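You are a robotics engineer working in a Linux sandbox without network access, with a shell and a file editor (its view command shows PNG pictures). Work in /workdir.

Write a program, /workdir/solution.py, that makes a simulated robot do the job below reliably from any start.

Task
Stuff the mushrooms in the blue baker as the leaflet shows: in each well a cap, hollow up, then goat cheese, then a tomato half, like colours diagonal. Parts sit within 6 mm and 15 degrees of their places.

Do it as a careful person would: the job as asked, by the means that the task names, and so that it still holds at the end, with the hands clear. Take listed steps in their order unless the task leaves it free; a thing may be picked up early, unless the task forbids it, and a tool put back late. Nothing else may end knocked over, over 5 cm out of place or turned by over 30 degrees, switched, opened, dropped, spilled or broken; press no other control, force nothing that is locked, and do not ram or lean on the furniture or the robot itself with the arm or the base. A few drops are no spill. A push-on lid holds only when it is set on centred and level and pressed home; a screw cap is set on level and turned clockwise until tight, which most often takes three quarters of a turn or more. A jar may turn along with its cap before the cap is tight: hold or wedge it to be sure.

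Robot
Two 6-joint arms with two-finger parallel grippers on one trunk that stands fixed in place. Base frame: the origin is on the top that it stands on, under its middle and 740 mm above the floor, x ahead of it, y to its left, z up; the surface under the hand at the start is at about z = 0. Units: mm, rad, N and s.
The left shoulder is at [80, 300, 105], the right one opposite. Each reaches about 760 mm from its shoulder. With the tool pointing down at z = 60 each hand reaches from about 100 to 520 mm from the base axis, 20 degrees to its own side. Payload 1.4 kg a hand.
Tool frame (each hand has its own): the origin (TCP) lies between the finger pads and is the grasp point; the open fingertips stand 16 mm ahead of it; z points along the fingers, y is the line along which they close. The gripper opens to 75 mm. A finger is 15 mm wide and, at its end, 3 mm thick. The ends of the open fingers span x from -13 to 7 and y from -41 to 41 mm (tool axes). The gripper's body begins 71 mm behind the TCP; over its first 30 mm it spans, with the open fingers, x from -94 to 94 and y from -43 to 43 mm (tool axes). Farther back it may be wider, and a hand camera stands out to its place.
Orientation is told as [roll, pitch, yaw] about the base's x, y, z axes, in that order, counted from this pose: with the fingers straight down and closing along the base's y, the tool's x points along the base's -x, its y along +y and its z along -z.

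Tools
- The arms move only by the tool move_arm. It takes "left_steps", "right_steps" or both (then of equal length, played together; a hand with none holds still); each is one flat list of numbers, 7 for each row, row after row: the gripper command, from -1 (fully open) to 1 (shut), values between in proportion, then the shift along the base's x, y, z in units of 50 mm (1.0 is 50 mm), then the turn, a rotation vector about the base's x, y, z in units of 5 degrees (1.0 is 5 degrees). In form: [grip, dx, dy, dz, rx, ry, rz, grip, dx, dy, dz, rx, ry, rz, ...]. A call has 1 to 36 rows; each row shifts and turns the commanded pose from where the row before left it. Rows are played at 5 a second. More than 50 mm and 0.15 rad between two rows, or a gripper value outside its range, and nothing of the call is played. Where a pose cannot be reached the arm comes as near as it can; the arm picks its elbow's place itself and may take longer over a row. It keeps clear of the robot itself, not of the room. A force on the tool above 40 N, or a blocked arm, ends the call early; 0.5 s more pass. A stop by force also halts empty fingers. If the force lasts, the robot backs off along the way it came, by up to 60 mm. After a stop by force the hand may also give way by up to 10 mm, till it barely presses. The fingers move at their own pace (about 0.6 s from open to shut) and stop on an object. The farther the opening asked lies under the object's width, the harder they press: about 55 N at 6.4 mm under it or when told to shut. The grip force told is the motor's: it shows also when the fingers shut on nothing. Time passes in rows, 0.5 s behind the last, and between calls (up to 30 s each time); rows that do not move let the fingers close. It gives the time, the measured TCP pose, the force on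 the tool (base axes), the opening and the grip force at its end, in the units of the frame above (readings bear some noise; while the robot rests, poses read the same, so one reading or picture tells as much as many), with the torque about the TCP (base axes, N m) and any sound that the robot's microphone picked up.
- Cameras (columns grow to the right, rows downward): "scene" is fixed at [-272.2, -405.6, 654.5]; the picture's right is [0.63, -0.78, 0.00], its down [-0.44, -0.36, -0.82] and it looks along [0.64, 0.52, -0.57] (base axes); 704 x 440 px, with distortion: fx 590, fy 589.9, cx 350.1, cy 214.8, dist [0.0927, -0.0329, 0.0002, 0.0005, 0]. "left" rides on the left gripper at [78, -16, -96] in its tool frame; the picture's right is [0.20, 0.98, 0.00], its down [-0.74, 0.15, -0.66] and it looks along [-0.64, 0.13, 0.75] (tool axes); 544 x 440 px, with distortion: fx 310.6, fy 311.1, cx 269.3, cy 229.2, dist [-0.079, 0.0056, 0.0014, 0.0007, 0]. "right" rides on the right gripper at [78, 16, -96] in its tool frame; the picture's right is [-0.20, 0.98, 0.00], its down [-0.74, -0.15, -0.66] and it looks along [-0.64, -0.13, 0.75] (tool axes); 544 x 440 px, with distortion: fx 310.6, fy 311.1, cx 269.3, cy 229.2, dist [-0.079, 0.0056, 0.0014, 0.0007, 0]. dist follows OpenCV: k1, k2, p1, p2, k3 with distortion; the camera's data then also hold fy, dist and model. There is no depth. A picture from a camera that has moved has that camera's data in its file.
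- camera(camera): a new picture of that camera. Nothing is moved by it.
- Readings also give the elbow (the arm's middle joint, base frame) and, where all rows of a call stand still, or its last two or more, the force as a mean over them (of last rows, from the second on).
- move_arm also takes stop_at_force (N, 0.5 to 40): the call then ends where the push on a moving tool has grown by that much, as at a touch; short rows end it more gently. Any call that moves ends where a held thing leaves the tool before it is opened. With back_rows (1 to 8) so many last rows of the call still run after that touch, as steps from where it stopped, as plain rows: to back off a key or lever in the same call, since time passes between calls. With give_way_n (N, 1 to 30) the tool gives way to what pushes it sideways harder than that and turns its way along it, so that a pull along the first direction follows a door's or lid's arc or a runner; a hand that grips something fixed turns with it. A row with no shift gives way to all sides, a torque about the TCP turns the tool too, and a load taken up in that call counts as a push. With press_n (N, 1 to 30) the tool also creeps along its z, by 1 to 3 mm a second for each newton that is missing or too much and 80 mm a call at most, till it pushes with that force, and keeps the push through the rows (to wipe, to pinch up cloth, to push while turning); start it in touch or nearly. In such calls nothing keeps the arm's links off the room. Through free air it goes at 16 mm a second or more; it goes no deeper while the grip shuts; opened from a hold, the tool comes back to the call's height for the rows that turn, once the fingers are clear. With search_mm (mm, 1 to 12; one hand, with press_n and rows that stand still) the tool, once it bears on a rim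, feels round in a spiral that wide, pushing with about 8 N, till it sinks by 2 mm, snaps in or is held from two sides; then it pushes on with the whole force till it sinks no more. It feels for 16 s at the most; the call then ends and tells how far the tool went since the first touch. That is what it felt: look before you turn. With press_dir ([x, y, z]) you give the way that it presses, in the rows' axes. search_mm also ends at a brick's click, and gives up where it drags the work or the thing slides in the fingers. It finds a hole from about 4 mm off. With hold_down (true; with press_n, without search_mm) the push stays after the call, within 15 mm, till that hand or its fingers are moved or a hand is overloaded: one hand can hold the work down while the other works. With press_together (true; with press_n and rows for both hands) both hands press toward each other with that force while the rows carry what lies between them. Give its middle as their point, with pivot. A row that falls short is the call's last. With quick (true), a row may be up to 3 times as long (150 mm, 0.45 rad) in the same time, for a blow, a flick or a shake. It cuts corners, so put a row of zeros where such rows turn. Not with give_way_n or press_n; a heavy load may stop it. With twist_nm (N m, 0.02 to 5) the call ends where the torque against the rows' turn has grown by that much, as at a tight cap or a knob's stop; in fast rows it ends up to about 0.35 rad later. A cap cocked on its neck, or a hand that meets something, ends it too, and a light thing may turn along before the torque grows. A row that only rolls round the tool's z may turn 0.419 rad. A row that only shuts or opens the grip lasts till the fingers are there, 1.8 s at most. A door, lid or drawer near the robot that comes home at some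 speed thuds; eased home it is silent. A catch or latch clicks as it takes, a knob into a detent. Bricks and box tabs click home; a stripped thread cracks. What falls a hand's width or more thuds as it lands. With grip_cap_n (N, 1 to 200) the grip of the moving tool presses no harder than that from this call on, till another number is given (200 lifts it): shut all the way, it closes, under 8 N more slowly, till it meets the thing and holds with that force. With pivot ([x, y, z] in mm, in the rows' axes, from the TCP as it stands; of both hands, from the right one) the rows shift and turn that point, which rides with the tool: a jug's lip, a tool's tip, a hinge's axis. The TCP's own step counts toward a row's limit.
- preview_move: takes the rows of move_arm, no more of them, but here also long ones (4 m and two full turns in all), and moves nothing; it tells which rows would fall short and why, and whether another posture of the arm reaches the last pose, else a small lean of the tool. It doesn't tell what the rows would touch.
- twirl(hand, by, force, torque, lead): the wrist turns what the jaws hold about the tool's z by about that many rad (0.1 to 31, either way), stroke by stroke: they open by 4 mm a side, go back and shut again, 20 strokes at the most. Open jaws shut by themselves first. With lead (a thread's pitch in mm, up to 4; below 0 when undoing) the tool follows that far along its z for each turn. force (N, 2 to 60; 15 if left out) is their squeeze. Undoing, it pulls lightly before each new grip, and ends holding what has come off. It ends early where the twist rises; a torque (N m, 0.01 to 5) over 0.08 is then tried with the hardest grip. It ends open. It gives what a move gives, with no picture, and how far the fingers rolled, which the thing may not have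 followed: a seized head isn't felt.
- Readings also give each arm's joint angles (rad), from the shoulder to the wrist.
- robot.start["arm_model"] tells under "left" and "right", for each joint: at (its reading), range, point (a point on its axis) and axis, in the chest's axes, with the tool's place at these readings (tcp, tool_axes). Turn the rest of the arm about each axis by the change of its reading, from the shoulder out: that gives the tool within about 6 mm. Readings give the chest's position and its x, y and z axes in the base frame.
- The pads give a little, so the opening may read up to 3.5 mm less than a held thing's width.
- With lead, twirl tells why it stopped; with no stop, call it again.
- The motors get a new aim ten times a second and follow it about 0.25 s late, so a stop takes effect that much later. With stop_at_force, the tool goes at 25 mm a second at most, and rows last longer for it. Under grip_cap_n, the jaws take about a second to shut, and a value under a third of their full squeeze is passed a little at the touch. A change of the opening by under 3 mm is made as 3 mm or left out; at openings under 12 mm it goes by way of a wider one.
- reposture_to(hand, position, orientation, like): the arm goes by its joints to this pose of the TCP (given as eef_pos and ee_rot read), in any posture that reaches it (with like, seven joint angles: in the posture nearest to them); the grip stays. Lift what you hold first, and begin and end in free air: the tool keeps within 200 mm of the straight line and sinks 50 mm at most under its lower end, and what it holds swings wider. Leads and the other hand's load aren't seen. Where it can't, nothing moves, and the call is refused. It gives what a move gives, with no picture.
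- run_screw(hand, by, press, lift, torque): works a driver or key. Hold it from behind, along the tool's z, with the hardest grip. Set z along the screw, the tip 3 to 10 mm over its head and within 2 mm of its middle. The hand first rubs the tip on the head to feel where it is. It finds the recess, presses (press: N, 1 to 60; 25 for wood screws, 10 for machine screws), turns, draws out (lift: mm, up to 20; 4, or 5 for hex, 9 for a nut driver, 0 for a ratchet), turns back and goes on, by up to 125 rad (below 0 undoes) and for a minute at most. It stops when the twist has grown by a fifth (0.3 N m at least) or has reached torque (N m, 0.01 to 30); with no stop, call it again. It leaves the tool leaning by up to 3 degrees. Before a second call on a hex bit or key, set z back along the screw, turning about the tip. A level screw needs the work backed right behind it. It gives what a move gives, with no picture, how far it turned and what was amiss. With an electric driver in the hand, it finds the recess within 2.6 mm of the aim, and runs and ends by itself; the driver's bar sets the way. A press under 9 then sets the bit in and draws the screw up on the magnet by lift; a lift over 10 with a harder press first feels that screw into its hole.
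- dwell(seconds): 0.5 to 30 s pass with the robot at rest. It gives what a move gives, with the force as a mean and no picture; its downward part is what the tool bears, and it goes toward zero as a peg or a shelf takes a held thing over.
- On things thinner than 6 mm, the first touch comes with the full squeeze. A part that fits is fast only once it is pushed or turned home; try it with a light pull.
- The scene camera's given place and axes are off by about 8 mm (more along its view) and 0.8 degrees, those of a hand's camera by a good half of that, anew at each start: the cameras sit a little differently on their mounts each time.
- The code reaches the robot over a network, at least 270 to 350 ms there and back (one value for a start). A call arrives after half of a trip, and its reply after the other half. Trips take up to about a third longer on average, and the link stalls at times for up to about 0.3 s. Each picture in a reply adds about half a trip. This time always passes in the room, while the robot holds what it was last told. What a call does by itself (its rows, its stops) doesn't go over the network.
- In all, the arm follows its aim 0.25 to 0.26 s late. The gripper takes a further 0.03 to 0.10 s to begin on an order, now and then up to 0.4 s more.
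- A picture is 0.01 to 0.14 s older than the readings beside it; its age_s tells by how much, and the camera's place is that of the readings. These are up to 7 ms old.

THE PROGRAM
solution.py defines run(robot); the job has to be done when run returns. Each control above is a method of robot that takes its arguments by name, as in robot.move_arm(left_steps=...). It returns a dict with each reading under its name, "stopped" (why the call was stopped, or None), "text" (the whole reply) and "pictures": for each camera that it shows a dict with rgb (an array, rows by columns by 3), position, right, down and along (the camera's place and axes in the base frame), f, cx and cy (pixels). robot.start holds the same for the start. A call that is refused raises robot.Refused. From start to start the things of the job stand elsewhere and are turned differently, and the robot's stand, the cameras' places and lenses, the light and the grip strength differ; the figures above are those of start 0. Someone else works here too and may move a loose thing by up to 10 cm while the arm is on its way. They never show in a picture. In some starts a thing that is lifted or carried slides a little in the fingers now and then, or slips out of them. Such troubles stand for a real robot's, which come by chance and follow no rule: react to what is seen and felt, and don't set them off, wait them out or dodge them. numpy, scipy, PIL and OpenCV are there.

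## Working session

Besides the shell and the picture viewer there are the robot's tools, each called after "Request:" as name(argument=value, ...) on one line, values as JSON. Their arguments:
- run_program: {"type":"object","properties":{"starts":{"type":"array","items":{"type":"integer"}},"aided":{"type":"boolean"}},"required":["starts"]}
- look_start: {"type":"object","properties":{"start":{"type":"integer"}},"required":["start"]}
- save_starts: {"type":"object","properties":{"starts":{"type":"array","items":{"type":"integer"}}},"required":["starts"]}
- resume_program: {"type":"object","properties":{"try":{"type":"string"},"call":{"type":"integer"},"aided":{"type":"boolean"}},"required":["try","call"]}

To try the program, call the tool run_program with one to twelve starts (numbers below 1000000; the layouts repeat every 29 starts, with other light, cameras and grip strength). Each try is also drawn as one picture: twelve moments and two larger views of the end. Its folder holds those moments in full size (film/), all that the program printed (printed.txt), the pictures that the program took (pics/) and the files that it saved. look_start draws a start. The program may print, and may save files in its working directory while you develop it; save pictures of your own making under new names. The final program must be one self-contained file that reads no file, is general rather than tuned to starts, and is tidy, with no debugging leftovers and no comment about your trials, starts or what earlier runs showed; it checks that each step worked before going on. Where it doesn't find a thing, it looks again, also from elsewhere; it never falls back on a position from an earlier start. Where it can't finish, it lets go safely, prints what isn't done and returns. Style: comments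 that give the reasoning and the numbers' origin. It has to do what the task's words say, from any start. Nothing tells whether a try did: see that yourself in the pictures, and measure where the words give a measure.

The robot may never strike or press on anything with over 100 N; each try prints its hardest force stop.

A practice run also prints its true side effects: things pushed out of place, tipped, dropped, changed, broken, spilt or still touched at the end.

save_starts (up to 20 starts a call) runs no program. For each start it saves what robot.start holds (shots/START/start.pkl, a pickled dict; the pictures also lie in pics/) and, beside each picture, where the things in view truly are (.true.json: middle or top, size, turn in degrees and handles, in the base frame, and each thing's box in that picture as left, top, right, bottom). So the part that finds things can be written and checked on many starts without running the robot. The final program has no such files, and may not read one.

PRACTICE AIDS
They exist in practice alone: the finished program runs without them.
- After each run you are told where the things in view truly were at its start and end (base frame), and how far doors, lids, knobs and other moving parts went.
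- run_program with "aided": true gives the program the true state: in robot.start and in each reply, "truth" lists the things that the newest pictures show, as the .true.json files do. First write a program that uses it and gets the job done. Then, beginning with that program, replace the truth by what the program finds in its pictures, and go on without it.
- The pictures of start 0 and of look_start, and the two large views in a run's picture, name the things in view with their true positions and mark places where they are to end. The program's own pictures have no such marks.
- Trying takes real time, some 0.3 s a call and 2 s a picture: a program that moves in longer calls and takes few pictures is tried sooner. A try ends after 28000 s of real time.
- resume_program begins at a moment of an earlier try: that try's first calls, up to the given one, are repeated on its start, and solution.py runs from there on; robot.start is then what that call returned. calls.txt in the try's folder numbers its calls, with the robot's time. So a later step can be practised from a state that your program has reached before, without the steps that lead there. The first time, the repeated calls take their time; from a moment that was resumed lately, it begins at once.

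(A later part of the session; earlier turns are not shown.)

```bash
cd /workdir; cat src/40_baker.py src/50_parts.py
```

```text
# ---------------------------------------------------------------- the baker as a ruler

# The baker's measures, from edges fitted in close pictures. Its origin is under its
# middle, with x along the handles. Its outline is |x|^4.8 + |y|^4.8 = 88^4.8.
BAKER_HALF, BAKER_POWER, BAKER_TOP, BAKER_FOOT = 88.0, 4.8, 15.0, -1.4
HANDLE_END, HANDLE_HALF, HANDLE_TOP = 106.0, 30.0, 12.0
WELLS = 42.0 * np.array([[1, 1, 0], [-1, -1, 0], [1, -1, 0], [-1, 1, 0]])
WELL_RIM, WELL_FLOOR = (31.3, 13.6), (29.0, 7.3)      # radius and height of these edges
WELL_BOTTOM = 6.0
RIM, FLOOR, TOP, FOOT = range(4)        # the kinds of edge


def on_baker(x, y, grown=0.0):
    """Which points, in the baker's axes, lie over its body or handles."""
    body = abs(x) ** BAKER_POWER + abs(y) ** BAKER_POWER < (BAKER_HALF + grown) ** BAKER_POWER
    return body | (abs(x) < HANDLE_END + grown) & (abs(y) < HANDLE_HALF + grown)


def facing_like(pose, other):
    """The baker looks the same turned by half a turn; this is the way nearer to another pose."""
    return pose @ turn(2, 0 if pose[:2, 0] @ other[:2, 0] >= 0 else np.pi)


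def baker_edge_points():
    """Points on the baker's edges, their outward directions and which edge each is on."""
    edges = [(well + circle(48) * radius + [0, 0, z], circle(48), kind) for well in WELLS
             for kind, (radius, z) in ((RIM, WELL_RIM), (FLOOR, WELL_FLOOR))]
    side = circle(160)
    side = side / (abs(side) ** BAKER_POWER).sum(1, keepdims=True) ** (1 / BAKER_POWER)
    side = side[abs(side[:, 1]) * BAKER_HALF > HANDLE_HALF + 4]
    outward = unit(np.sign(side) * abs(side) ** (BAKER_POWER - 1))
    edges += [(side * BAKER_HALF + [0, 0, z], outward, kind)
              for kind, z in ((TOP, BAKER_TOP), (FOOT, BAKER_FOOT))]
    # A quarter of the handles' edges, short of their rounded corners.
    corner = np.array([HANDLE_END, HANDLE_HALF, HANDLE_TOP])
    end = np.linspace(corner - [0, HANDLE_HALF - 3, 0], corner - [0, 3, 0], 7)
    flank = np.linspace(corner - [14, 0, 0], corner - [3, 0, 0], 4)
    for mirror in np.sign(WELLS) + [0, 0, 1]:
        edges += [(points * mirror, np.tile(out * mirror, (len(points), 1)), TOP)
                  for points, out in ((end, [1, 0, 0]), (flank, [0, 1, 0]))]
    points, outward, kinds = zip(*edges)
    return np.vstack(points), np.vstack(outward), np.repeat(kinds, list(map(len, points)))


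BAKER_EDGES = baker_edge_points()


def spot_baker(view):
    """The baker's rough pose: where its shape holds the most blue against the least round it."""
    step = 4.0
    xs, ys = np.arange(0, 720, step), np.arange(-320, 680, step)
    logs, seen = view.from_above(view.logs, xs, ys, BAKER_TOP)
    if not seen.any():
        return None
    # Green over red tells the baker from the slate, which is bluish too: 0.28 lies between
    # them. The wood that fills most of the view sets the zero, whatever the light's colour.
    blue = logs[..., 1] - logs[..., 0]
    blue = np.clip((blue - np.percentile(blue[seen], 25) - 0.28) / 0.15, -1, 1) * seen
    x, y = np.meshgrid(*[np.arange(-32, 33) * step] * 2, indexing="ij")
    best = (0.3, None)      # a baker in full sight scores nearly 1
    for yaw in np.radians(np.arange(-90, 90, 7.5)):
        u, v = x * np.cos(yaw) + y * np.sin(yaw), y * np.cos(yaw) - x * np.sin(yaw)
        shape = 2.0 * on_baker(u, v) - on_baker(u, v, 16)
        score = cv2.filter2D(blue, -1, shape / abs(shape).sum(), borderType=cv2.BORDER_CONSTANT)
        i, j = np.unravel_index(score.argmax(), score.shape)
        if score[i, j] > best[0]:
            best = (score[i, j], shift([xs[i], ys[j], 0]) @ turn(2, yaw))
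    return best[1]


def fit_baker(view, guess, spread, hiding=(), filling=()):
    """Fit the baker's edges. Gives its pose and the edges, or None where too few agree.

    `hiding` and `filling` are the hulls of things about it, and in it (in its axes).
    """
    points, outward, kind = BAKER_EDGES
    logs, camera, x = view.logs, view.camera, np.zeros(6)
    bright, blue = logs.mean(2), logs[..., 2] - logs[..., 0]
    for reach in (12, 10, 8, 6, 4, 3, 2):       # pixels; the search narrows as the fit closes in
        pose = guess @ nudge(x)
        placed, out = carry(pose, points), outward @ pose[:3, :3].T
        pixels, normals = view.across(placed, np.cross([0, 0, 1], out), camera)
        lines, steps = scan_lines(pixels, normals, reach)
        clear = sample(view.clear([*hiding, *(carry(pose, hull) for hull in filling)]), lines)
        # A wall shows its foot only from the side that it faces.
        facing = (unit(camera[:3, 3] - placed) * out).sum(1)
        shown = np.choose(kind, [facing < 0.6, facing < -0.15, facing < 0.1, facing > 0.15])
        shown &= clear[:, abs(steps) <= 1].all(1)
        # A well's wall is darker than the top and the floor; outside, the blue ends.
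        signal = np.choose(kind[:, None], [sample(bright, lines), -sample(bright, lines),
                                           -sample(blue, lines), -sample(blue, lines)])
        offset, strength = peaks(rise(signal) * clear, steps)
        good = shown & (strength > FAINTEST_EDGE)
        if good.sum() < 30:     # under a third of one well's edges
            return None
        pixels = pixels + normals * offset[:, None]
        edges = Edges(view, points[good], pixels[good], normals[good])
        x = refine(lambda x: edges.misfit(guess @ nudge(x), camera), x, spread, blur_at(reach))
    agree = (abs(edges.misfit(guess @ nudge(x), camera)) < 1).sum()
    return (guess @ nudge(x), edges) if agree > max(30, 0.55 * shown.sum()) else None


def find_baker(view, hiding=(), filling=(), before=np.eye(4)):
    """Find and fit the baker in a view whose camera may be off by 15 mm and 3 degrees."""
    guess = spot_baker(view)
    if guess is None:
        return None
    return fit_baker(view, facing_like(guess, before), np.repeat([15, 0.06], 3), hiding, filling)


def find_fingers(views):
    """The open fingers' edges, which tell where the camera truly sits on the hand.

    In the mean of several views the room blurs away and the dark fingers stay sharp.
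    """
    view, mount = views[0], views[0].arm.told_mount
    mean = np.mean([each.logs.mean(2) for each in views], 0)
    points, tangents = [], []
    for side in (-1, 1):
        corners = finger_outline(view.gap, side)
        for a, b, count in zip(corners, corners[1:], (14, 3, 2, 8, 14)):
            for t in (np.arange(count) + 0.5) / count:
                points.append(a + t * (b - a))
                tangents.append(unit(a - b) * side)
    points, tangents = np.array(points[3:-3]), np.array(tangents[3:-3])
    # Try every shift of the camera up to three times its usual error, then close in.
    # Each point's contrast is clipped, so that no single bright edge decides.
    normals = view.across(points, tangents, mount)[1]
    shifts = np.stack(np.meshgrid(*[np.arange(-14.0, 15)] * 3), -1).reshape(-1, 3)
    pixels = view.project(points - shifts[:, None], mount)
    soft = cv2.GaussianBlur(mean, (0, 0), 1.2)
    contrast = sample(soft, pixels + normals) - sample(soft, pixels - normals)
    x = np.zeros(len(ERROR_SPREAD))
    x[CAMERA_SHIFT] = shifts[np.clip(contrast, -0.04, 0.12).sum(1).argmax()]
    for reach in (5, 3, 2):
        pixels, normals = view.across(points, tangents, view.arm.mount(x))
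        lines, steps = scan_lines(pixels, normals, reach)
        offset, strength = peaks(rise(sample(np.exp(mean), lines)), steps)
        good = strength > 2     # grey levels a pixel
        pixels = pixels + normals * offset[:, None]
        edges = Edges(view, points[good], pixels[good], normals[good])
        x = refine(lambda x: edges.misfit(np.eye(4), view.arm.mount(x)), x, ERROR_SPREAD, 0.4)
    view.arm.error = x
    return edges


def calibrate(fingers, sightings):
    """Find the arms' errors by making all sightings of the baker agree on one level pose.

    Gives that pose and each sighting's typical misfit in pixels.
    """
    arms, start = [edges.view.arm for edges in fingers], laid_flat(sightings[0][0])

    def unpack(x):
        baker = start @ nudge([x[0], x[1], 0, 0, 0, x[2]])
        return baker, dict(zip(arms, x[3:].reshape(len(arms), -1)))

    def misfits(x):
        (baker, errors), found = unpack(x), []
        for pose, edges in sightings:
            arm, error = edges.view.arm, errors[edges.view.arm]
            camera = arm.true_pose(edges.view.joints, error) @ arm.mount(error)
            # A sighting is also off as a whole by the joints' play, so it counts half.
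            found.append(edges.misfit(facing_like(baker, pose), camera) / 2)
        return found + [edges.misfit(np.eye(4), arm.mount(errors[arm]))
                        for edges, arm in zip(fingers, arms)]

    x = np.concatenate([np.zeros(3)] + [arm.error for arm in arms])
    spread = np.r_[50, 50, 0.2, np.tile(ERROR_SPREAD, len(arms))]
    for noise in (8, 3, 1, 0.5):
        x = refine(lambda x: np.concatenate(misfits(x)), x, spread, noise, rounds=3)
    baker, errors = unpack(x)
    for arm in arms:
        arm.error = errors[arm]
    return baker, np.array([2 * np.median(abs(each)) for each in misfits(x)[:len(sightings)]])
# ---------------------------------------------------------------- the parts

FINGERTIP = 17.0    # the tool's z of the fingers' ends: 16 mm, and 1 mm for the camera's seat
FINGERTIPS = np.array([[x, y, FINGERTIP] for x in (-4, 8) for y in (-1.0, 1.0)])
LEVEL = 10.0        # degrees; a smaller tilt is within the scatter of the fits
TIPPED = 55.0       # degrees; from about atan(radius / half the height) on, a part falls over


class Shape:
    """A round part. Heights count from the middle of its underside."""

    def __init__(self, profile, ring, grip, tips, force, surround, seat):
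        self.profile = np.array(profile, float)     # radius and height, from the bottom up
        self.radius, self.height = self.profile.max(0)
        self.ring = ring            # radius and height of a sharp edge on its top, if it has one
        self.grip = grip            # the height at which the pads take it
        self.tips = tips            # how far down the fingertips reach
        self.force = force          # the limit for the grip, in N
        self.surround = surround    # the height of what is under the fingertips in its place
        self.seat = seat            # the height at which the next layer rests on it
        # Points on its surface: few for keeping clear of it, many for its outline in pictures.
        self.hull, self.skin = (
            np.vstack([circle(count) * r + [0, 0, z] for r, z in self.profile])
            for count in (12, 90))

    def opening(self, play):
        """The opening that leaves so much play on each side."""
        return min(FULL_OPENING, 2 * (self.radius + play))

    def hold(self, pitch, roll):
        """The tool's pose on the part, leaning about the line between the pads and across it.

        A fingertip spans x from -4 to 8. Its lower corner goes to the height for the tips,
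        and the part's axis midway across the pad as that is at the height for the grip.
        A roll raises one finger, so both then go a little deeper.
        """
        way, slope = (1 if pitch >= 0 else -1), abs(np.tan(pitch)) + 1e-9
        behind = (self.grip - self.tips) * slope
        ahead = min(behind / slope ** 2, 12 / np.cos(pitch) - behind)
        corner = (shift([way * (ahead - behind) / 2, 0, self.grip]) @ turn(0, roll)
                  @ shift([0, 0, self.tips - self.grip - self.radius * roll ** 2]))
        return corner @ turn(1, pitch) @ TOOL_DOWN @ shift([6 * way - 2, 0, -FINGERTIP])

    def side_hold(self, pitch, spin):
        """The same for a part on its side: the pads across its middle and 6 mm past its axis."""
        return (shift([0, 0, min(self.grip, self.height / 2)]) @ turn(1, pitch) @ turn(2, spin)
                @ TOOL_DOWN @ shift([-2, 0, 6 - FINGERTIP]))


# The profiles come from outlines fitted in close pictures. Soft food dents from 7 N and the
# jaws pass their limit by up to 4 N, so only the springy, heavier cap gets more than the least.
CAP = Shape([(16, 0), (21, 2.2), (24.8, 5.2), (27.8, 9), (29.6, 14), (29.7, 17.5), (28.5, 21),
             (25.7, 24.3)], ring=(22.6, 24), grip=16, tips=9.5, force=3, surround=9, seat=15)
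CHEESE = Shape([(15.8, 0), (16.6, 0.8), (16.6, 19.2), (15.8, 20)],
               ring=(16, 19.8), grip=16, tips=10, force=1, surround=9.3, seat=20)
TOMATO = Shape([(12.8, 0), (13.1, 3), (13.1, 6), (12.8, 9), (12.1, 12.1), (11, 15.2),
                (9.4, 17.3), (7.5, 19.2), (5.3, 20.4), (2, 21.1)],
               ring=None, grip=8, tips=2.5, force=1, surround=0, seat=21)
SHAPES = {"cap": CAP, "cheese": CHEESE, "red": TOMATO, "yellow": TOMATO}
NAMES = {"cap": "mushroom cap", "cheese": "goat cheese",
         "red": "red tomato half", "yellow": "yellow tomato half"}


class Part:
    """A cap, a cheese or a tomato half at a pose."""

    def __init__(self, kind, pose):
        self.kind, self.shape, self.pose = kind, SHAPES[kind], pose
        self.doubts = 0     # how often it was looked for here in vain

    def __str__(self):
        return NAMES[self.kind]

    @property
    def hull(self):
        return carry(self.pose, self.shape.hull)

    @property
    def middle(self):
        return carry(self.pose, np.array([[0, 0, self.shape.height / 2]]))[0]

    @property
    def foot(self):
        """The point under its middle that is as low as its lowest point."""
        return np.r_[self.middle[:2], self.hull[:, 2].min()]

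    @property
    def lowest(self):
        """Where it bears on its support."""
        return self.foot if lean(self.pose) < LEVEL else self.hull[self.hull[:, 2].argmin()]

    @property
    def on_its_side(self):
        return lean(self.pose) > TIPPED

    def within(self, frame):
        """The same part in the axes round the frame that its pose is given in."""
        return Part(self.kind, frame @ self.pose)

    def moved(self, x):
        """Shifted along the table's axes, and tilted about its middle and its own x and y."""
        move = nudge([*x[:3], *(self.pose[:3, :2] @ x[3:])])
        return self.within(shift(self.middle) @ move @ shift(-self.middle))

    def level(self):
        """The same part standing level, its middle where it was."""
        return Part(self.kind, shift(self.middle - [0, 0, self.shape.height / 2]))

    def under(self, other):
        """The same part, shifted sideways till its middle is in plumb with another's."""
        return self.within(shift((other.middle - self.middle) * [1, 1, 0]))

    def overlaps(self, other):
        """Whether the two are too close to be lying side by side."""
        return apart(self.pose, other.pose) < max(self.shape.radius, other.shape.radius) + 3
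```

```bash
cd /workdir; cat src/55_find.py src/60_room.py
```

```text
# ---------------------------------------------------------------- finding the parts

ROUND = circle(48)
# Log colours as purple against green, warm against cool and brightness, each in units of
# what light and shade alone do to it. The first hardly changes, so it has the most say.
TELLING = np.float32([[1, -2, 1], [1, 0, -1], [1, 1, 1]]).T / np.float32([0.05, 0.15, 2.5])
PALE = np.float32([[1, 0, -1], [1, 1, 1]]).T / np.float32([0.2, 1])      # for the cheese
# What tells a real part from plugs, cables and meat: the share of its edge that fits within
# a pixel, and how well its inside stands out. A cap on wood has the least of both.
LEAST_FIT = {"cap": 0.66, "cheese": 0.78, "red": 0.78, "yellow": 0.78}
LEAST_CONTRAST = {"cap": 0.35, "cheese": 0.92, "red": 0.6, "yellow": 0.6}
SURE_FIT = 0.85     # no other pose is tried after this, and no less counts for a part on its side
# How far a part may be from where it is expected: mm sideways and in height, rad of tilt,
# and the share by which the fingers may have squashed it.
UNKNOWN, FROM_AFAR, CLOSE_BY = (12, 4, 0.25, 0), (5, 2, 0.2, 0), (2.5, 2, 0.15, 0)
AT_HAND, HELD, SEATED = (2, 1.5, 0.05, 0), (2, 2, 0.1, 0.05), (4, 1, 0.2, 0)


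def band(image, lines):
    """An image's values on scan lines, averaged over five pixels along the edge."""
    along = unit(lines[:, -1:] - lines[:, :1])[..., ::-1] * [-1, 1]
    return np.mean([sample(image, lines + along * k) for k in (-2, -1, 0, 1, 2)], 0)


def outmost(pixels):
    """For each direction in the picture, which of some pixels stands out the farthest."""
    return (pixels @ ROUND[:, :2].T).argmax(0)


def part_edges(view, part, reach, clear, above=0):
    """The edges found near a part's outline and top edge, and for each point if it is in sight.

    Only what is `above` so many mm of the part's height is used.
    """
    shape, camera = part.shape, view.camera
    found, in_sight = [], []

    def scan(points, pixels, normals, slope, least, weight):
        lines, steps = scan_lines(pixels, normals, reach)
        offset, strength = peaks(slope(band(view.soft, lines) + 8), steps)
        in_sight.append(sample(clear, lines).all(1))
        good = in_sight[-1] & (strength > least)
        pixels = pixels + normals * offset[:, None]
        found.append((points[good], pixels[good], weight * normals[good]))

    def leaving_own_colour(colours):
        # Logs would shift a blurred edge to its dark side, so only the direction comes from them.
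        away = unit(np.log(colours[:, -3:].mean(1)) @ TELLING - own)
        changes = colours / colours.mean(1, keepdims=True) @ TELLING
        return rise(np.einsum("lsc,lc->ls", changes, away))

    def any_change(colours):
        # A cheese is white, grey or brown, as the light falls on it.
        return norm(rise(colours / colours.mean(1, keepdims=True) @ PALE), axis=2)

    def brightening(colours):
        return rise(colours.sum(2) / colours.sum(2).mean(1, keepdims=True))

    pixels = view.project(carry(part.pose, shape.skin), camera)
    points, pixels = shape.skin[outmost(pixels)], pixels[outmost(pixels)]
    used = points[:, 2] >= above
    outline = points[used], pixels[used], ROUND[used, :2]
    if part.kind == "cheese":
        scan(*outline, any_change, least=0.1, weight=1)
    else:
        inner = (0.88 * pixels + 0.12 * pixels.mean(0))[None]       # just inside the outline
        shown = sample(clear, inner)[0] > 0
        own = np.median(sample(view.logs, inner)[0, shown | ~shown.any()], 0) @ TELLING
        scan(*outline, leaving_own_colour, least=0.3, weight=1)
    if shape.ring:
        # These edges are rounded, so the light shifts them, and they count for less.
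        points = ROUND * shape.ring[0] + [0, 0, shape.ring[1]]
        placed, outward = carry(part.pose, points), ROUND @ part.pose[:3, :3].T
        ring = points, *view.across(placed, np.cross(part.pose[:3, 2], outward), camera)
        near = (unit(camera[:3, 3] - placed) * outward).sum(1) > (0 if above else 0.1)
        if part.kind == "cap":      # its dark hollow gives way to its light rim
            scan(*ring, brightening, least=FAINTEST_EDGE, weight=0.4)
        elif near.any():            # where the cheese's side shows under its top
            scan(*(each[near] for each in ring), any_change, least=0.1, weight=0.5)
    return Edges(view, *map(np.concatenate, zip(*found))), np.concatenate(in_sight)


def fit_part(view, guess, spread, reaches, clear, above=0):
    """Fit a part's edges. Gives the part, the share in sight and the share of that which agrees."""
    sideways, height, tilt, squash = spread
    if not guess.shape.ring and not guess.on_its_side:
        tilt /= 2       # an upright dome's outline tells little of its tilt
    # Light and blur make a part look larger or smaller by about 0.2 mm all round.
    spread = [sideways, sideways, height, tilt, tilt, 0.2 / guess.shape.radius, squash + 1e-4]
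    camera, axes, x = view.camera, view.tool[:3, :3], np.zeros(7)

    def as_seen(x):
        part, stretch = guess.moved(x[:5]), np.eye(4)
        stretch[:3, :3] = axes * (1 + x[5] - np.array([0, x[6], 0])) @ axes.T
        return part.within(shift(part.middle) @ stretch @ shift(-part.middle))

    for reach in reaches:
        edges, in_sight = part_edges(view, as_seen(x), reach, clear, above)
        x = refine(lambda x: edges.misfit(as_seen(x).pose, camera), x, spread, blur_at(reach), 3)
    # Close by, a part's own unevenness shows: 0.6 mm are allowed for it.
    part = guess.moved(x[:5])
    allowed = max(1, 0.6 * view.focal[0] / norm(part.middle - camera[:3, 3]))
    agree = (abs(edges.misfit(as_seen(x).pose, camera)) < allowed).sum()
    return part, in_sight.mean(), agree / max(in_sight.sum(), 1)


def refit_part(view, guess, spread, above=0, hiding=()):
    """A part that is expected within 15 mm of a guess, or None.

    Since it is known what to expect, less of it has to show and to fit than of a new one.
    """
    clear, best = view.clear(hiding), (LEAST_FIT[guess.kind] - 0.15, None)
    # From straight above, a tilt is hard to tell, so a level part is tried as well.
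    rounds = [[guess.level(), guess] if lean(guess.pose) > LEVEL else [guess]]
    rounds += [[guess.moved([*offset, 0, 0])] for offset in circle(6) * 5]
    for starts in rounds:
        for start in starts:
            part, shown, agree = fit_part(view, start, spread, (10, 7, 5, 3, 2), clear, above)
            if shown > 0.4 and agree > best[0] + 0.03 and norm(part.middle - guess.middle) < 15:
                best = (agree, part)
        if best[0] > LEAST_FIT[guess.kind]:
            break
    return best[1]


def tints(view, kind):
    """Pictures in one of which a kind of part stands out from its ground by about 1 or more.

    Each is scaled by about half of what the part differs from the wood.
    """
    r, g, b = np.moveaxis(view.logs, -1, 0)
    purple = r - 2 * g + b
    if kind == "cheese":
        return np.dstack([np.minimum(r, b) / 0.25])
    if kind == "cap":
        # It is more purple than the wood by 0.13 and warmer than the slate by 0.35.
        meat = purple > 0.45
        return np.dstack([purple / 0.07, (r - b) / 0.3]) - np.float32(10) * meat[..., None]
    return np.dstack([purple / (0.4 if kind == "red" else -0.4)])


def spot_parts(view, kind, tint):
    """Rough places of such parts: where the tint drops off all round a circle of their size."""
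    step, shape, eye = 2.0, SHAPES[kind], view.eye
    ground = 4      # between the table, the slate and the board
    level = ground + (shape.height if kind == "cheese" else shape.height / 2)
    reach = 1.5 * (eye[2] - level)      # beyond it the view is too flat
    xs, ys = (np.arange(max(low, middle - reach), min(high, middle + reach), step)
              for middle, low, high in zip(eye, (-40, -380), (680, 700)))
    tint, seen = view.from_above(tint, xs, ys, level)
    tint[~seen] = np.nan
    tint = np.atleast_3d(cv2.GaussianBlur(tint, (3, 3), 0.8))

    def ahead(image, mm):
        return np.roll(image, -(mm / step).round().astype(int), (0, 1))

    drops = []
    for way in circle(16)[:, :2]:
        drop = np.nan_to_num(np.clip(ahead(tint, -3 * way) - ahead(tint, 3 * way), -1, 1)).max(2)
        # A slanting view or a tilt makes an oval of the circle.
        drops.append(np.max([ahead(drop, (shape.radius + k) * way) for k in (-4, 0, 4)], 0))
    score = cv2.GaussianBlur(np.mean(drops, 0), (0, 0), 1.5)
    # A straight edge reaches half of the full score at most.
    best = (score == cv2.dilate(score, disc(shape.radius / step))) & (score > 0.62)
    return [Part(kind, shift([xs[i], ys[j], ground])) for i, j in np.argwhere(best)]


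def stands_out(view, part, tint, clear):
    """From 0 to 1, how far a part's whole inside has more of the tint than what is round it."""
    shape = part.shape
    radius, height = shape.ring if part.kind == "cheese" else (shape.radius, shape.grip)
    rim = view.project(carry(part.pose, ROUND * radius + [0, 0, height]))
    if part.on_its_side:        # that ring is seen edge on, so its outline serves
        pixels = view.project(part.hull)
        rim = pixels[outmost(pixels)]
    # Four rings inside it and one round it.
    rings = rim.mean(0) + np.array([0.2, 0.4, 0.6, 0.8, 1.35])[:, None, None] * (rim - rim.mean(0))
    values, seen = np.atleast_3d(sample(cv2.blur(tint, (3, 3)), rings)), sample(clear, rings) > 0
    if not (seen[:-1].any() and seen[-1].any()):
        return 0
    drops = np.percentile(values[:-1][seen[:-1]], 40, axis=0) - values[-1][seen[-1]]
    return np.clip(drops.max(1), 0, 1).mean()


def fit_new_part(view, rough, locate, clear):
    """Like fit_part, for a part of which it isn't known how it lies."""
    # Most parts lie level. One that doesn't fit so may lean on the edge of a board, by about
    # 25 degrees any way round, or lie on its side after a fall; a cap is too flat for that.
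    tilts = [(0, 0), *circle(5)[:, :2] * 0.45]
    if rough.kind != "cap":
        tilts += list(circle(12)[:, :2] * 1.7)
    best = (rough, 0, 0)
    for tilt in tilts:
        guess = locate(rough.moved([0, 0, 0, *tilt]), view.eye)
        if guess is not None:
            part, shown, agree = fit_part(view, guess, UNKNOWN, (8, 5, 3, 2), clear)
            if agree > max(best[2] + 0.05, SURE_FIT if part.on_its_side else 0):
                best = (part, shown, agree)
        if not 0.1 < best[2] < SURE_FIT:        # nothing at all is there, or it is found
            break
    return best


def find_parts(view, locate):
    """The parts in a view, each with a mark for how well it shows: near and steep is best.

    `locate` gives a first sighting its distance, or drops it.
    """
    found, clear = [], view.clear()
    for kind in SHAPES:
        tint, least = tints(view, kind), LEAST_CONTRAST[kind]
        for spot in spot_parts(view, kind, tint):
            rough = locate(spot, view.eye)
            if rough is None or stands_out(view, rough, tint, clear) < 0.9 * least:
                continue
            part, shown, agree = fit_new_part(view, rough, locate, clear)
            fits = shown > 0.7 and agree > LEAST_FIT[kind]
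            if fits and stands_out(view, part, tint, clear) > least:
                sight = view.eye - part.middle
                found.append((part, shown * agree * unit(sight)[2] / norm(sight)))
    return found
# ---------------------------------------------------------------- room to move

STEP = 2.5      # the size of a cell of the map, which covers all that the arms reach
MAP_X, MAP_Y = np.arange(-200, 800, STEP), np.arange(-650, 750, STEP)
GRID_X, GRID_Y = np.meshgrid(MAP_X, MAP_Y, indexing="ij")
# The arm is true to 2 or 3 mm, so the first margin is a must, and each further one a gain.
MARGINS = (2.5, 5.0, 10.0, 15.0, 20.0)
MARGIN_COST = np.array([np.inf, 6.0, 2.5, 1.0, 0.4, 0.0])     # by the number of margins kept
CRUISE = 45.0       # over a cap that lies askew on a board, should one be put in the way
# The housings of the wrist's swing and pitch motors, in the axes of the swing joint.
WRIST_POINTS = np.vstack([circle(6)[:, ::-1] * 35 + [95, 0, 0], circle(8) * 45 + [0, 0, 60]])
# The camera pole as capsules (ends and radius), as preview_move keeps clear of it.
POLE = [([0, 0, 0], [0, 0, 35], 56), ([0, 0, 35], [0, 0, 75], 45),
        ([0, 0, 100], [-200, 0, 446], 28)]
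LINK_RADII = (55, 50, 50, 50, 100)      # of capsules round an arm, from its foot to its hand


def cells(points):
    """The map's cells under points."""
    index = ((points[..., :2] - [MAP_X[0], MAP_Y[0]]) / STEP).round().astype(int)
    return tuple(np.moveaxis(np.clip(index, 0, np.array(GRID_X.shape) - 1), -1, 0))


def hand_points(opening, camera):
    """Points along the edges of the fingers, the gripper's body and the camera, in tool axes.

    The body's measures are from the robot's data, the fingers' from their outline in pictures.
    """
    edges = []
    for side in (-1, 1):
        tip_front, tip_back, kink, front, inner, back, outer = (np.array([
            [8, 2.5, 16], [-4, 2.5, 15], [9, 6.5, -14], [10, 28, -82], [10, 0, -75],
            [-90, 0, -54], [-90, 23, -54]]) + [0, opening / 2, 0]) * [1, side, 1]
        low, high = np.array([[-94, 43 * side, -72], [-94, 43 * side, -101]])
        edges += [(tip_front, tip_back), (tip_front, kink), (kink, front), (kink, inner),
                  (tip_back, back), (tip_back, outer), (front, outer), (outer, outer * [1, 0, 1]),
                  (low, low * [1, 0, 1]), (low, high)]
    points = [np.linspace(a, b, 2 + int(norm(b - a) / 16)) for a, b in edges]
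    box = camera + [[x, y, z] for x in (-18, 20) for y in (-20, 0, 20) for z in (-19, 16)]
    return np.vstack(points + [box, circle(8) * 35 + [-44, 0, -130]])


def nearness_cost(to_robot):
    """The capsules are true to about 8 mm; touching one costs as much as the least margin."""
    return MARGIN_COST[1] * np.exp(-to_robot / 8)


class Space:
    """What one arm has to keep clear of: a height map, the pole, itself and the other arm."""

    def __init__(self, arm, other, other_joints, heights):
        self.arm = arm
        self.maps = [cv2.dilate(heights, disc(margin / STEP)) for margin in MARGINS]
        chain = [other.foot] + [link[:3, 3] for link in other.links(other_joints)]
        self.capsules = ([(np.array(a), np.array(b), radius) for a, b, radius in POLE]
                         + list(zip(chain, chain[1:], LINK_RADII))
                         + [(arm.foot, arm.foot + [0, 0, 80], LINK_RADII[0])])

    def measure(self, poses, opening, load=None, floor=-np.inf):
        """For each tool pose: the margins kept to things, mm to the robot and rad to joint ends."""
        joints = self.arm.joints_for(poses)
        slack = self.arm.joint_room(joints)
        kept, to_robot, ok = np.zeros(len(poses), int), np.zeros(len(poses)), slack > 0
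        shoulder, elbow, _, wrist, _ = self.arm.links(joints[ok])
        hand = hand_points(opening, self.arm.told_mount[:3, 3])
        # The fingertips may come close to what is under them; the rest keeps up to 12 mm.
        headroom = np.clip((15 - hand[:, 2]) / 6, 0, 12)
        if load is not None:
            hand = np.vstack([hand, load.hull])
            headroom = np.r_[headroom, np.full(len(load.hull), 6)]
        points = np.concatenate([carry(poses[ok], hand), carry(wrist, WRIST_POINTS)], 1)
        height = points[..., 2] - np.r_[headroom, np.full(len(WRIST_POINTS), 12)]
        under = cells(points)
        kept[ok] = sum((height > np.maximum(level[under], floor)).all(1) for level in self.maps)
        upper_arm = (shoulder[:, None, :3, 3], elbow[:, None, :3, 3], 42)
        to_robot[ok] = np.min([to_segment(points, a, b).min(1) - radius
                               for a, b, radius in self.capsules + [upper_arm]], 0)
        return kept, to_robot, slack

    def cost(self, poses, opening, load=None, floor=-np.inf):
        """How awkward each tool pose is: 0 with room all round, infinite where it won't do.

        The joints keep some room, since the last corrections need a few degrees of it.
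        """
        kept, to_robot, slack = self.measure(poses, opening, load, floor)
        cramped = 4 * np.exp(-np.maximum(slack, 0) / 0.08)
        cost = MARGIN_COST[kept] + nearness_cost(to_robot) + cramped
        return np.where((slack > 0.03) & (to_robot > 0), cost, np.inf)

    def way(self, stops, arch):
        """Tool poses from one posture to the next, raised to an arch of this height at least."""
        t, legs = np.linspace(0, 1, 30), []
        for a, b in zip(stops, stops[1:]):
            leg = self.arm.true_pose(a + t[:, None] * (b - a))
            level = leg[0, 2, 3] + t * (leg[-1, 2, 3] - leg[0, 2, 3])
            leg[:, 2, 3] = np.maximum(leg[:, 2, 3], level + arch * np.sqrt(4 * t * (1 - t)))
            legs.append(leg)
        return np.concatenate(legs)

    def route(self, goal):
        """Joint angles along the lowest safe way to a pose, or None.

        A low way is preferred, since a part that slips from low down stays upright.
        """
        arm, best = self.arm, (np.inf, None)
        start, end = arm.joints, arm.joints_for(goal)
        drawn_in = [np.r_[q[0], 0.1, 1.75, 1.2, 0, q[5]] for q in (start, end)]
        ways = [([start, end], arch) for arch in (0, 25, 50, 90)]
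        ways += [([start, *via, end], 0) for via in (drawn_in[:1], drawn_in[1:], drawn_in)]
        for detour, way in enumerate(ways):
            if best[0] < detour / 2:        # no longer way can be better
                break
            poses = self.way(*way)
            kept, to_robot, slack = self.measure(poses, arm.width, arm.load)
            # Where it begins in a tight spot, the way only must not be tighter.
            if (slack.min() < min(0.01, slack[0] - 0.01) or kept[2:].min() < min(1, kept[0])
                    or to_robot.min() < min(0, to_robot[0] - 1)):
                continue
            tightness = np.minimum(MARGIN_COST[kept], 20)
            cost = detour / 2 + tightness.max() + tightness.mean() + nearness_cost(to_robot.min())
            if cost < best[0]:
                path = arm.joints_for(poses)
                # Close to the robot, its own guard has the last word.
                if to_robot.min() > 25 or arm.is_allowed(path[2::3]):
                    best = (cost, path)
        return best[1]
```

```bash
cd /workdir; cat src/62_table.py; cat work/build.py; cat work/ed.py; ls work
```

```text
# ---------------------------------------------------------------- the table

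LEAFLET_WIDTH, LEAFLET_TOP, LEAFLET_SLOPE = 420.0, 265.0, 1.73      # A3, leaning back 30 degrees
BOARD, SLATE = (220, 175, 12), (280, 145, 7)        # what the parts are laid out on
LAYERS = 3
FARTHEST_ROLL = 250.0       # a generous bound for how far a part gets from where it fell


def recipe(well):
    """What the leaflet shows in a well, from the bottom up: red is far left and near right."""
    return ["cap", "cheese", "red" if WELLS[well, 0] * WELLS[well, 1] > 0 else "yellow"]


def depth_within(area):
    """For each cell of the map, how many mm it lies inside an area."""
    return cv2.distanceTransform(np.uint8(area), cv2.DIST_L2, 3) * STEP


def mosaic(views):
    """The table from above, in log colours against the wood's, and where it was seen."""
    total, weights = 0, 0
    for view in views:
        logs, seen = view.from_above(view.logs - view.wood, MAP_X, MAP_Y, 4)
        x, y, z = view.eye
        # Steep views count most, and each fades out at its borders so that it leaves no seam.
        steep = z ** 2 / ((GRID_X - x) ** 2 + (GRID_Y - y) ** 2 + z ** 2)
        weight = steep ** 6 * np.minimum(depth_within(seen), 20)
        total, weights = total + logs * weight[..., None], weights + weight
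    return np.float32(total / np.maximum(weights, 1e-9)[..., None]), weights > 0


def find_slab(shade, free, size):
    """The cells under a slab of this size that has more `shade` than the table, if any."""
    def inside(x, y, yaw, grown):
        u, v = x * np.cos(yaw) + y * np.sin(yaw), y * np.cos(yaw) - x * np.sin(yaw)
        return (abs(u) < size[0] / 2 + grown) & (abs(v) < size[1] / 2 + grown)

    # Shadows and things on it spoil its face, so only a 6 mm band along its border counts.
    contrast = np.clip((shade - cv2.GaussianBlur(shade, (0, 0), 6 / STEP)) / 0.04, -1, 1) * free
    x, y = np.meshgrid(*[np.arange(-68, 69) * STEP] * 2, indexing="ij")
    best = (0.2, np.zeros(shade.shape, bool))       # a fifth of a perfect border
    for yaw in np.radians(np.arange(0, 180, 2)):
        border = 2.0 * inside(x, y, yaw, 0) - inside(x, y, yaw, -6) - inside(x, y, yaw, 6)
        score = cv2.filter2D(contrast, -1, border / abs(border).sum())
        i, j = np.unravel_index(score.argmax(), score.shape)
        if score[i, j] > best[0]:
            best = (score[i, j], inside(GRID_X - MAP_X[i], GRID_Y - MAP_Y[j], yaw, 0))
    return best[1]


def leaflet_heights(foot):
    """The heights under a leaflet that stands with its foot at this x."""
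    return np.clip((GRID_X - foot) * LEAFLET_SLOPE, 0, LEAFLET_TOP)


def find_furniture(warmth, seen):
    """The heights of the leaflets ahead and the wall at the left: where the wood ends in a line."""
    def wood_ends(axis):
        """From -1 where the wood goes on to 1 where it ends; what wasn't seen is in doubt."""
        drop = np.roll(warmth, 2, axis) - np.roll(warmth, -2, axis)
        return np.where(np.roll(seen, 2, axis) & np.roll(seen, -2, axis),
                        np.clip(drop / 0.12 - 1, -1, 1), 0.2)

    heights = np.where(~seen & (GRID_X > 450), LEAFLET_TOP, 0)
    score = uniform_filter(wood_ends(0), (3, int(LEAFLET_WIDTH / STEP)), mode="constant") + 1
    # The leaflets stand at the edge of the hands' reach: this job's, and the next job's.
    for side in (abs(GRID_Y - 150) < 250, GRID_Y < -400):
        i, j = np.unravel_index((score * side * (abs(GRID_X - 520) < 100)).argmax(), score.shape)
        # 6 mm are added before it and 10 mm at its ends, for what the pictures are off.
        behind = abs(GRID_Y - MAP_Y[j]) < LEAFLET_WIDTH / 2 + 10
        heights = np.maximum(heights, behind * leaflet_heights(MAP_X[i] - 6))
    along = wood_ends(1)[abs(MAP_X - 380) < 200].mean(0)
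    edge = np.append(MAP_Y[(MAP_Y > 460) & (along > 0)], MAP_Y[-1])[0]
    # The wall stands a little over 20 mm off the table's edge.
    return np.float32(np.where((GRID_Y > edge + 20) | (GRID_X > 700), 1000, heights))


class Table:
    """What is known of the table: furniture, the baker, the stacks in it and the loose parts."""

    def __init__(self):
        # Until it has been looked at, the hands keep high and go little beyond where they begin.
        self.furniture = np.float32(np.where(GRID_Y > 500, 1000, leaflet_heights(440).clip(65)))
        self.ground = np.zeros_like(self.furniture)
        self.bare = np.zeros(GRID_X.shape, bool)
        self.baker = None
        self.stacks = [[] for _ in WELLS]       # the parts in each well, in the baker's axes
        self.loose = []
        self.let_go = []        # parts as they left the fingers, on purpose or not

    def survey(self, views):
        """Map the furniture, the levels that parts may lie on, and where these are bare."""
        colours, seen = mosaic(views)
        warmth = colours[..., 0] - colours[..., 2]
        self.furniture = find_furniture(warmth, seen)
        # Bare ground is of one hue all over; cables and the like are not.
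        hue = cv2.GaussianBlur(colours[..., 0] - 2 * colours[..., 1] + colours[..., 2], (0, 0), 1)
        free = seen & (self.furniture == 0)
        self.bare = free & (cv2.morphologyEx(hue, cv2.MORPH_GRADIENT, disc(2)) < 0.1)
        # The maple board is brighter than the table, and the slate is cooler.
        wood = cv2.erode(np.uint8(self.bare & (warmth > -0.35)), disc(2))
        board, slate = find_slab(colours.mean(2), wood, BOARD), find_slab(-warmth, free, SLATE)
        plates = (abs(GRID_X - 60) < 36) & (abs(abs(GRID_Y) - 300) < 101)       # under the arms
        self.ground = np.float32(np.max([board * BOARD[2], slate * SLATE[2], plates * 10], 0))

    def place_of(self, well):
        """The part that the leaflet shows next in a well, in the baker's axes."""
        kinds, layer = recipe(well), len(self.stacks[well])
        height = WELL_BOTTOM + sum(SHAPES[kind].seat for kind in kinds[:layer])
        return Part(kinds[layer], shift(WELLS[well] + [0, 0, height]))

    @property
    def layer(self):
        """How many layers are complete. The leaflet has each done in all wells before the next."""
        return min(map(len, self.stacks))

    @property
    def next_wells(self):
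        return [well for well, stack in enumerate(self.stacks) if len(stack) == self.layer < LAYERS]

    def is_sound(self, well):
        """False if the cap in a well was pushed near the 6 mm allowed; it has to be set anew."""
        return all(norm(cap.foot[:2] - WELLS[well, :2]) < 5.5 for cap in self.stacks[well][:1])

    @property
    def placed(self):
        return [part.within(self.baker) for stack in self.stacks for part in stack]

    @property
    def filling(self):
        return [part.hull for stack in self.stacks for part in stack]

    def support(self, points):
        """The height at which a part would come to rest over each of some points."""
        x, y, _ = np.moveaxis(carry(inv(self.baker), points), -1, 0)
        heights = np.where(on_baker(x, y), BAKER_TOP, self.ground[cells(points)])
        for well, stack in zip(WELLS, self.stacks):
            out = np.hypot(x - well[0], y - well[1])
            heights[out < WELL_FLOOR[0]] = WELL_BOTTOM
            for part in stack:
                heights[out < part.shape.radius] = part.pose[2, 3] + part.shape.seat
        return heights

    def rested(self, part, way=np.array([0, 0, -1.0])):
        """A part moved up or down, along a way that drops by 1, to the nearest place of rest.

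        Its size in a picture tells its distance poorly: on a tomato 200 mm away, a pixel
        makes 10 mm. So the size decides only at a step, where either level may bear it.
        """
        drops = part.lowest[2] - np.arange(0, 63, 0.25)     # a full stack is 62 mm high
        lines = part.lowest + drops[:, None] * way + circle(6)[:, None] * part.shape.radius / 3
        landings = drops[(abs(lines[..., 2] - self.support(lines)) + 0.05 * abs(drops)).argmin(1)]
        return part.within(shift(np.clip(0, landings.min(), landings.max()) * way))

    def as_loose(self, part, eye):
        """Where something newly seen would lie; None if it can't be a loose part."""
        sight = (part.middle - eye) / (eye - part.middle)[2]
        # From above the stacks, the nearest support is the first that the line of sight meets.
        part = self.rested(part.within(shift(-50 * sight)), sight)
        known = any(to_segment(each.middle, eye, 2 * part.middle - eye) < each.shape.radius
                    for each in self.placed if each.kind == part.kind)
        printed = self.furniture[cells(part.middle)] > 0        # a picture on the leaflet
        # From above, a plug passes for a part on its side, and only a fall puts one so.
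        fallen = any(apart(each.pose, part.pose) < FARTHEST_ROLL
                     for each in self.let_go if each.kind == part.kind)
        return None if known or printed or part.on_its_side and not fallen else part

    def note(self, parts):
        """Take in parts as just seen, the best seen first, in place of what was known there."""
        fresh = []
        for part in parts:
            if not any(map(part.overlaps, fresh)):
                fresh.append(part)
        self.loose = fresh + [old for old in self.loose if not any(map(old.overlaps, fresh))]
        return fresh

    def covers(self, part, well):
        """Whether a loose part is in the way of filling a well."""
        return apart(part.pose, self.baker @ shift(WELLS[well])) < part.shape.radius + WELL_RIM[0]

    def heights(self, without=None):
        """The height of whatever stands on each cell of the map, but for one part if given."""
        heights = self.ground.copy()
        if self.baker is not None:
            local = carry(inv(self.baker), np.stack([GRID_X, GRID_Y, 0 * GRID_X], -1))
            heights[on_baker(local[..., 0], local[..., 1])] = BAKER_TOP
        for part in sorted(self.loose + self.placed, key=lambda part: part.hull[:, 2].max()):
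            if without is None or apart(part.pose, without.pose) > 10:
                outline = cv2.convexHull(np.stack(cells(part.hull)[::-1], -1).astype(np.int32))
                cv2.fillConvexPoly(heights, outline, part.hull[:, 2].max())
        return np.maximum(heights, self.furniture)

    def free_spots(self, kind):
        """Two places to put a part down for a while: level, bare and in reach of both hands."""
        heights, radius = self.heights(), SHAPES[kind].radius
        free = self.bare & (heights == self.ground) & (heights <= SLATE[2])
        level = cv2.morphologyEx(heights, cv2.MORPH_GRADIENT, disc(1)) == 0
        to_edge, to_thing = depth_within(free & level) - radius, depth_within(free) - radius
        # Room counts as far as the fingers need it; both hands are most at ease 260 mm ahead.
        score = (np.minimum(to_thing, 40) + np.minimum(to_edge, 20)
                 - 0.2 * np.hypot(GRID_X - 260, GRID_Y - 20))
        score[to_edge < 8] = -np.inf
        spots = []
        while len(spots) < 2 and score.max() > -np.inf:
            i, j = np.unravel_index(score.argmax(), score.shape)
            spots.append(Part(kind, shift([MAP_X[i], MAP_Y[j], heights[i, j]])))
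            score[np.hypot(GRID_X - MAP_X[i], GRID_Y - MAP_Y[j]) < 70] = -np.inf
        return spots

    def lacking(self):
        """In words, what is still to be done."""
        if self.baker is None:
            return "the baker wasn't found, so all four wells are empty"
        notes = []
        for well, stack in enumerate(self.stacks):
            x, y, _ = self.baker[:3, :3] @ WELLS[well]
            rest = ", ".join(NAMES[kind] for kind in recipe(well)[len(stack):])
            if rest:
                notes.append(f"the {'far' if x > 0 else 'near'} {'left' if y > 0 else 'right'} "
                             f"well lacks its {rest}")
        return "; ".join(notes) or "the full wells couldn't be checked a last time"
import sys,glob
src='\n\n\n'.join(open(f).read().strip('\n') for f in sorted(glob.glob('/workdir/src/*.py')))+'\n'
open('/workdir/work/lib.py','w').write(src)
if len(sys.argv)>1:
    extra=''.join(open('/workdir/work/'+f+'.py').read() for f in sys.argv[1:] if f!='final')
    open('/workdir/solution.py','w').write(src.rstrip()+'\n'+extra)
def sub(f,a,b,n=1):
    f='/workdir/src/'+f;s=open(f).read(); assert a in s,(f,a); open(f,'w').write(s.replace(a,b,n))
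def between(f,a,b,new):
    f='/workdir/src/'+f;s=open(f).read(); i=s.index(a); j=s.index(b,i) if b else len(s); open(f,'w').write(s[:i]+new+s[j:])
a1.py
a2.py
a3.py
a4.py
b1.py
b2.pkl
b2.py
base.py
bfit.py
build.py
c1.py
c2.py
c3.py
cal.pkl
cam.py
d1.py
d2.py
d3.py
data.py
det.pkl
devlog.py
e1.pkl
e1.py
e2.py
e3.py
e_tmp.py
ed.py
f1.py
fake.py
g1.py
g2.py
g3.py
g4.py
gr.pkl
gr.py
gr2.py
kin.py
leaf.png
lib.py
m0.png
m1.png
m1.py
m2.png
m2.py
m3.png
m3.py
m4.png
mont.py
mv.py
n.sh
ok.py
p1.py
p10.py
p11.py
p2.py
p3.py
p4.py
p5.py
p6.py
p7.py
p8.py
p9.py
plan.py
r1.py
r2.py
r3.py
r4.py
r5.py
r6.py
s.png
s1.png
s1.py
s2.pkl
s2.py
s3.py
s4.py
sheet.py
sl.py
t1.py
t10.py
t11.py
t12.py
t13.py
t14.py
t14b.py
t15.py
t16.py
t17.py
t2.py
t3.py
t4.py
t5.py
t6.py
t7.py
t8.py
t9.py
tab.py
tr.py
```

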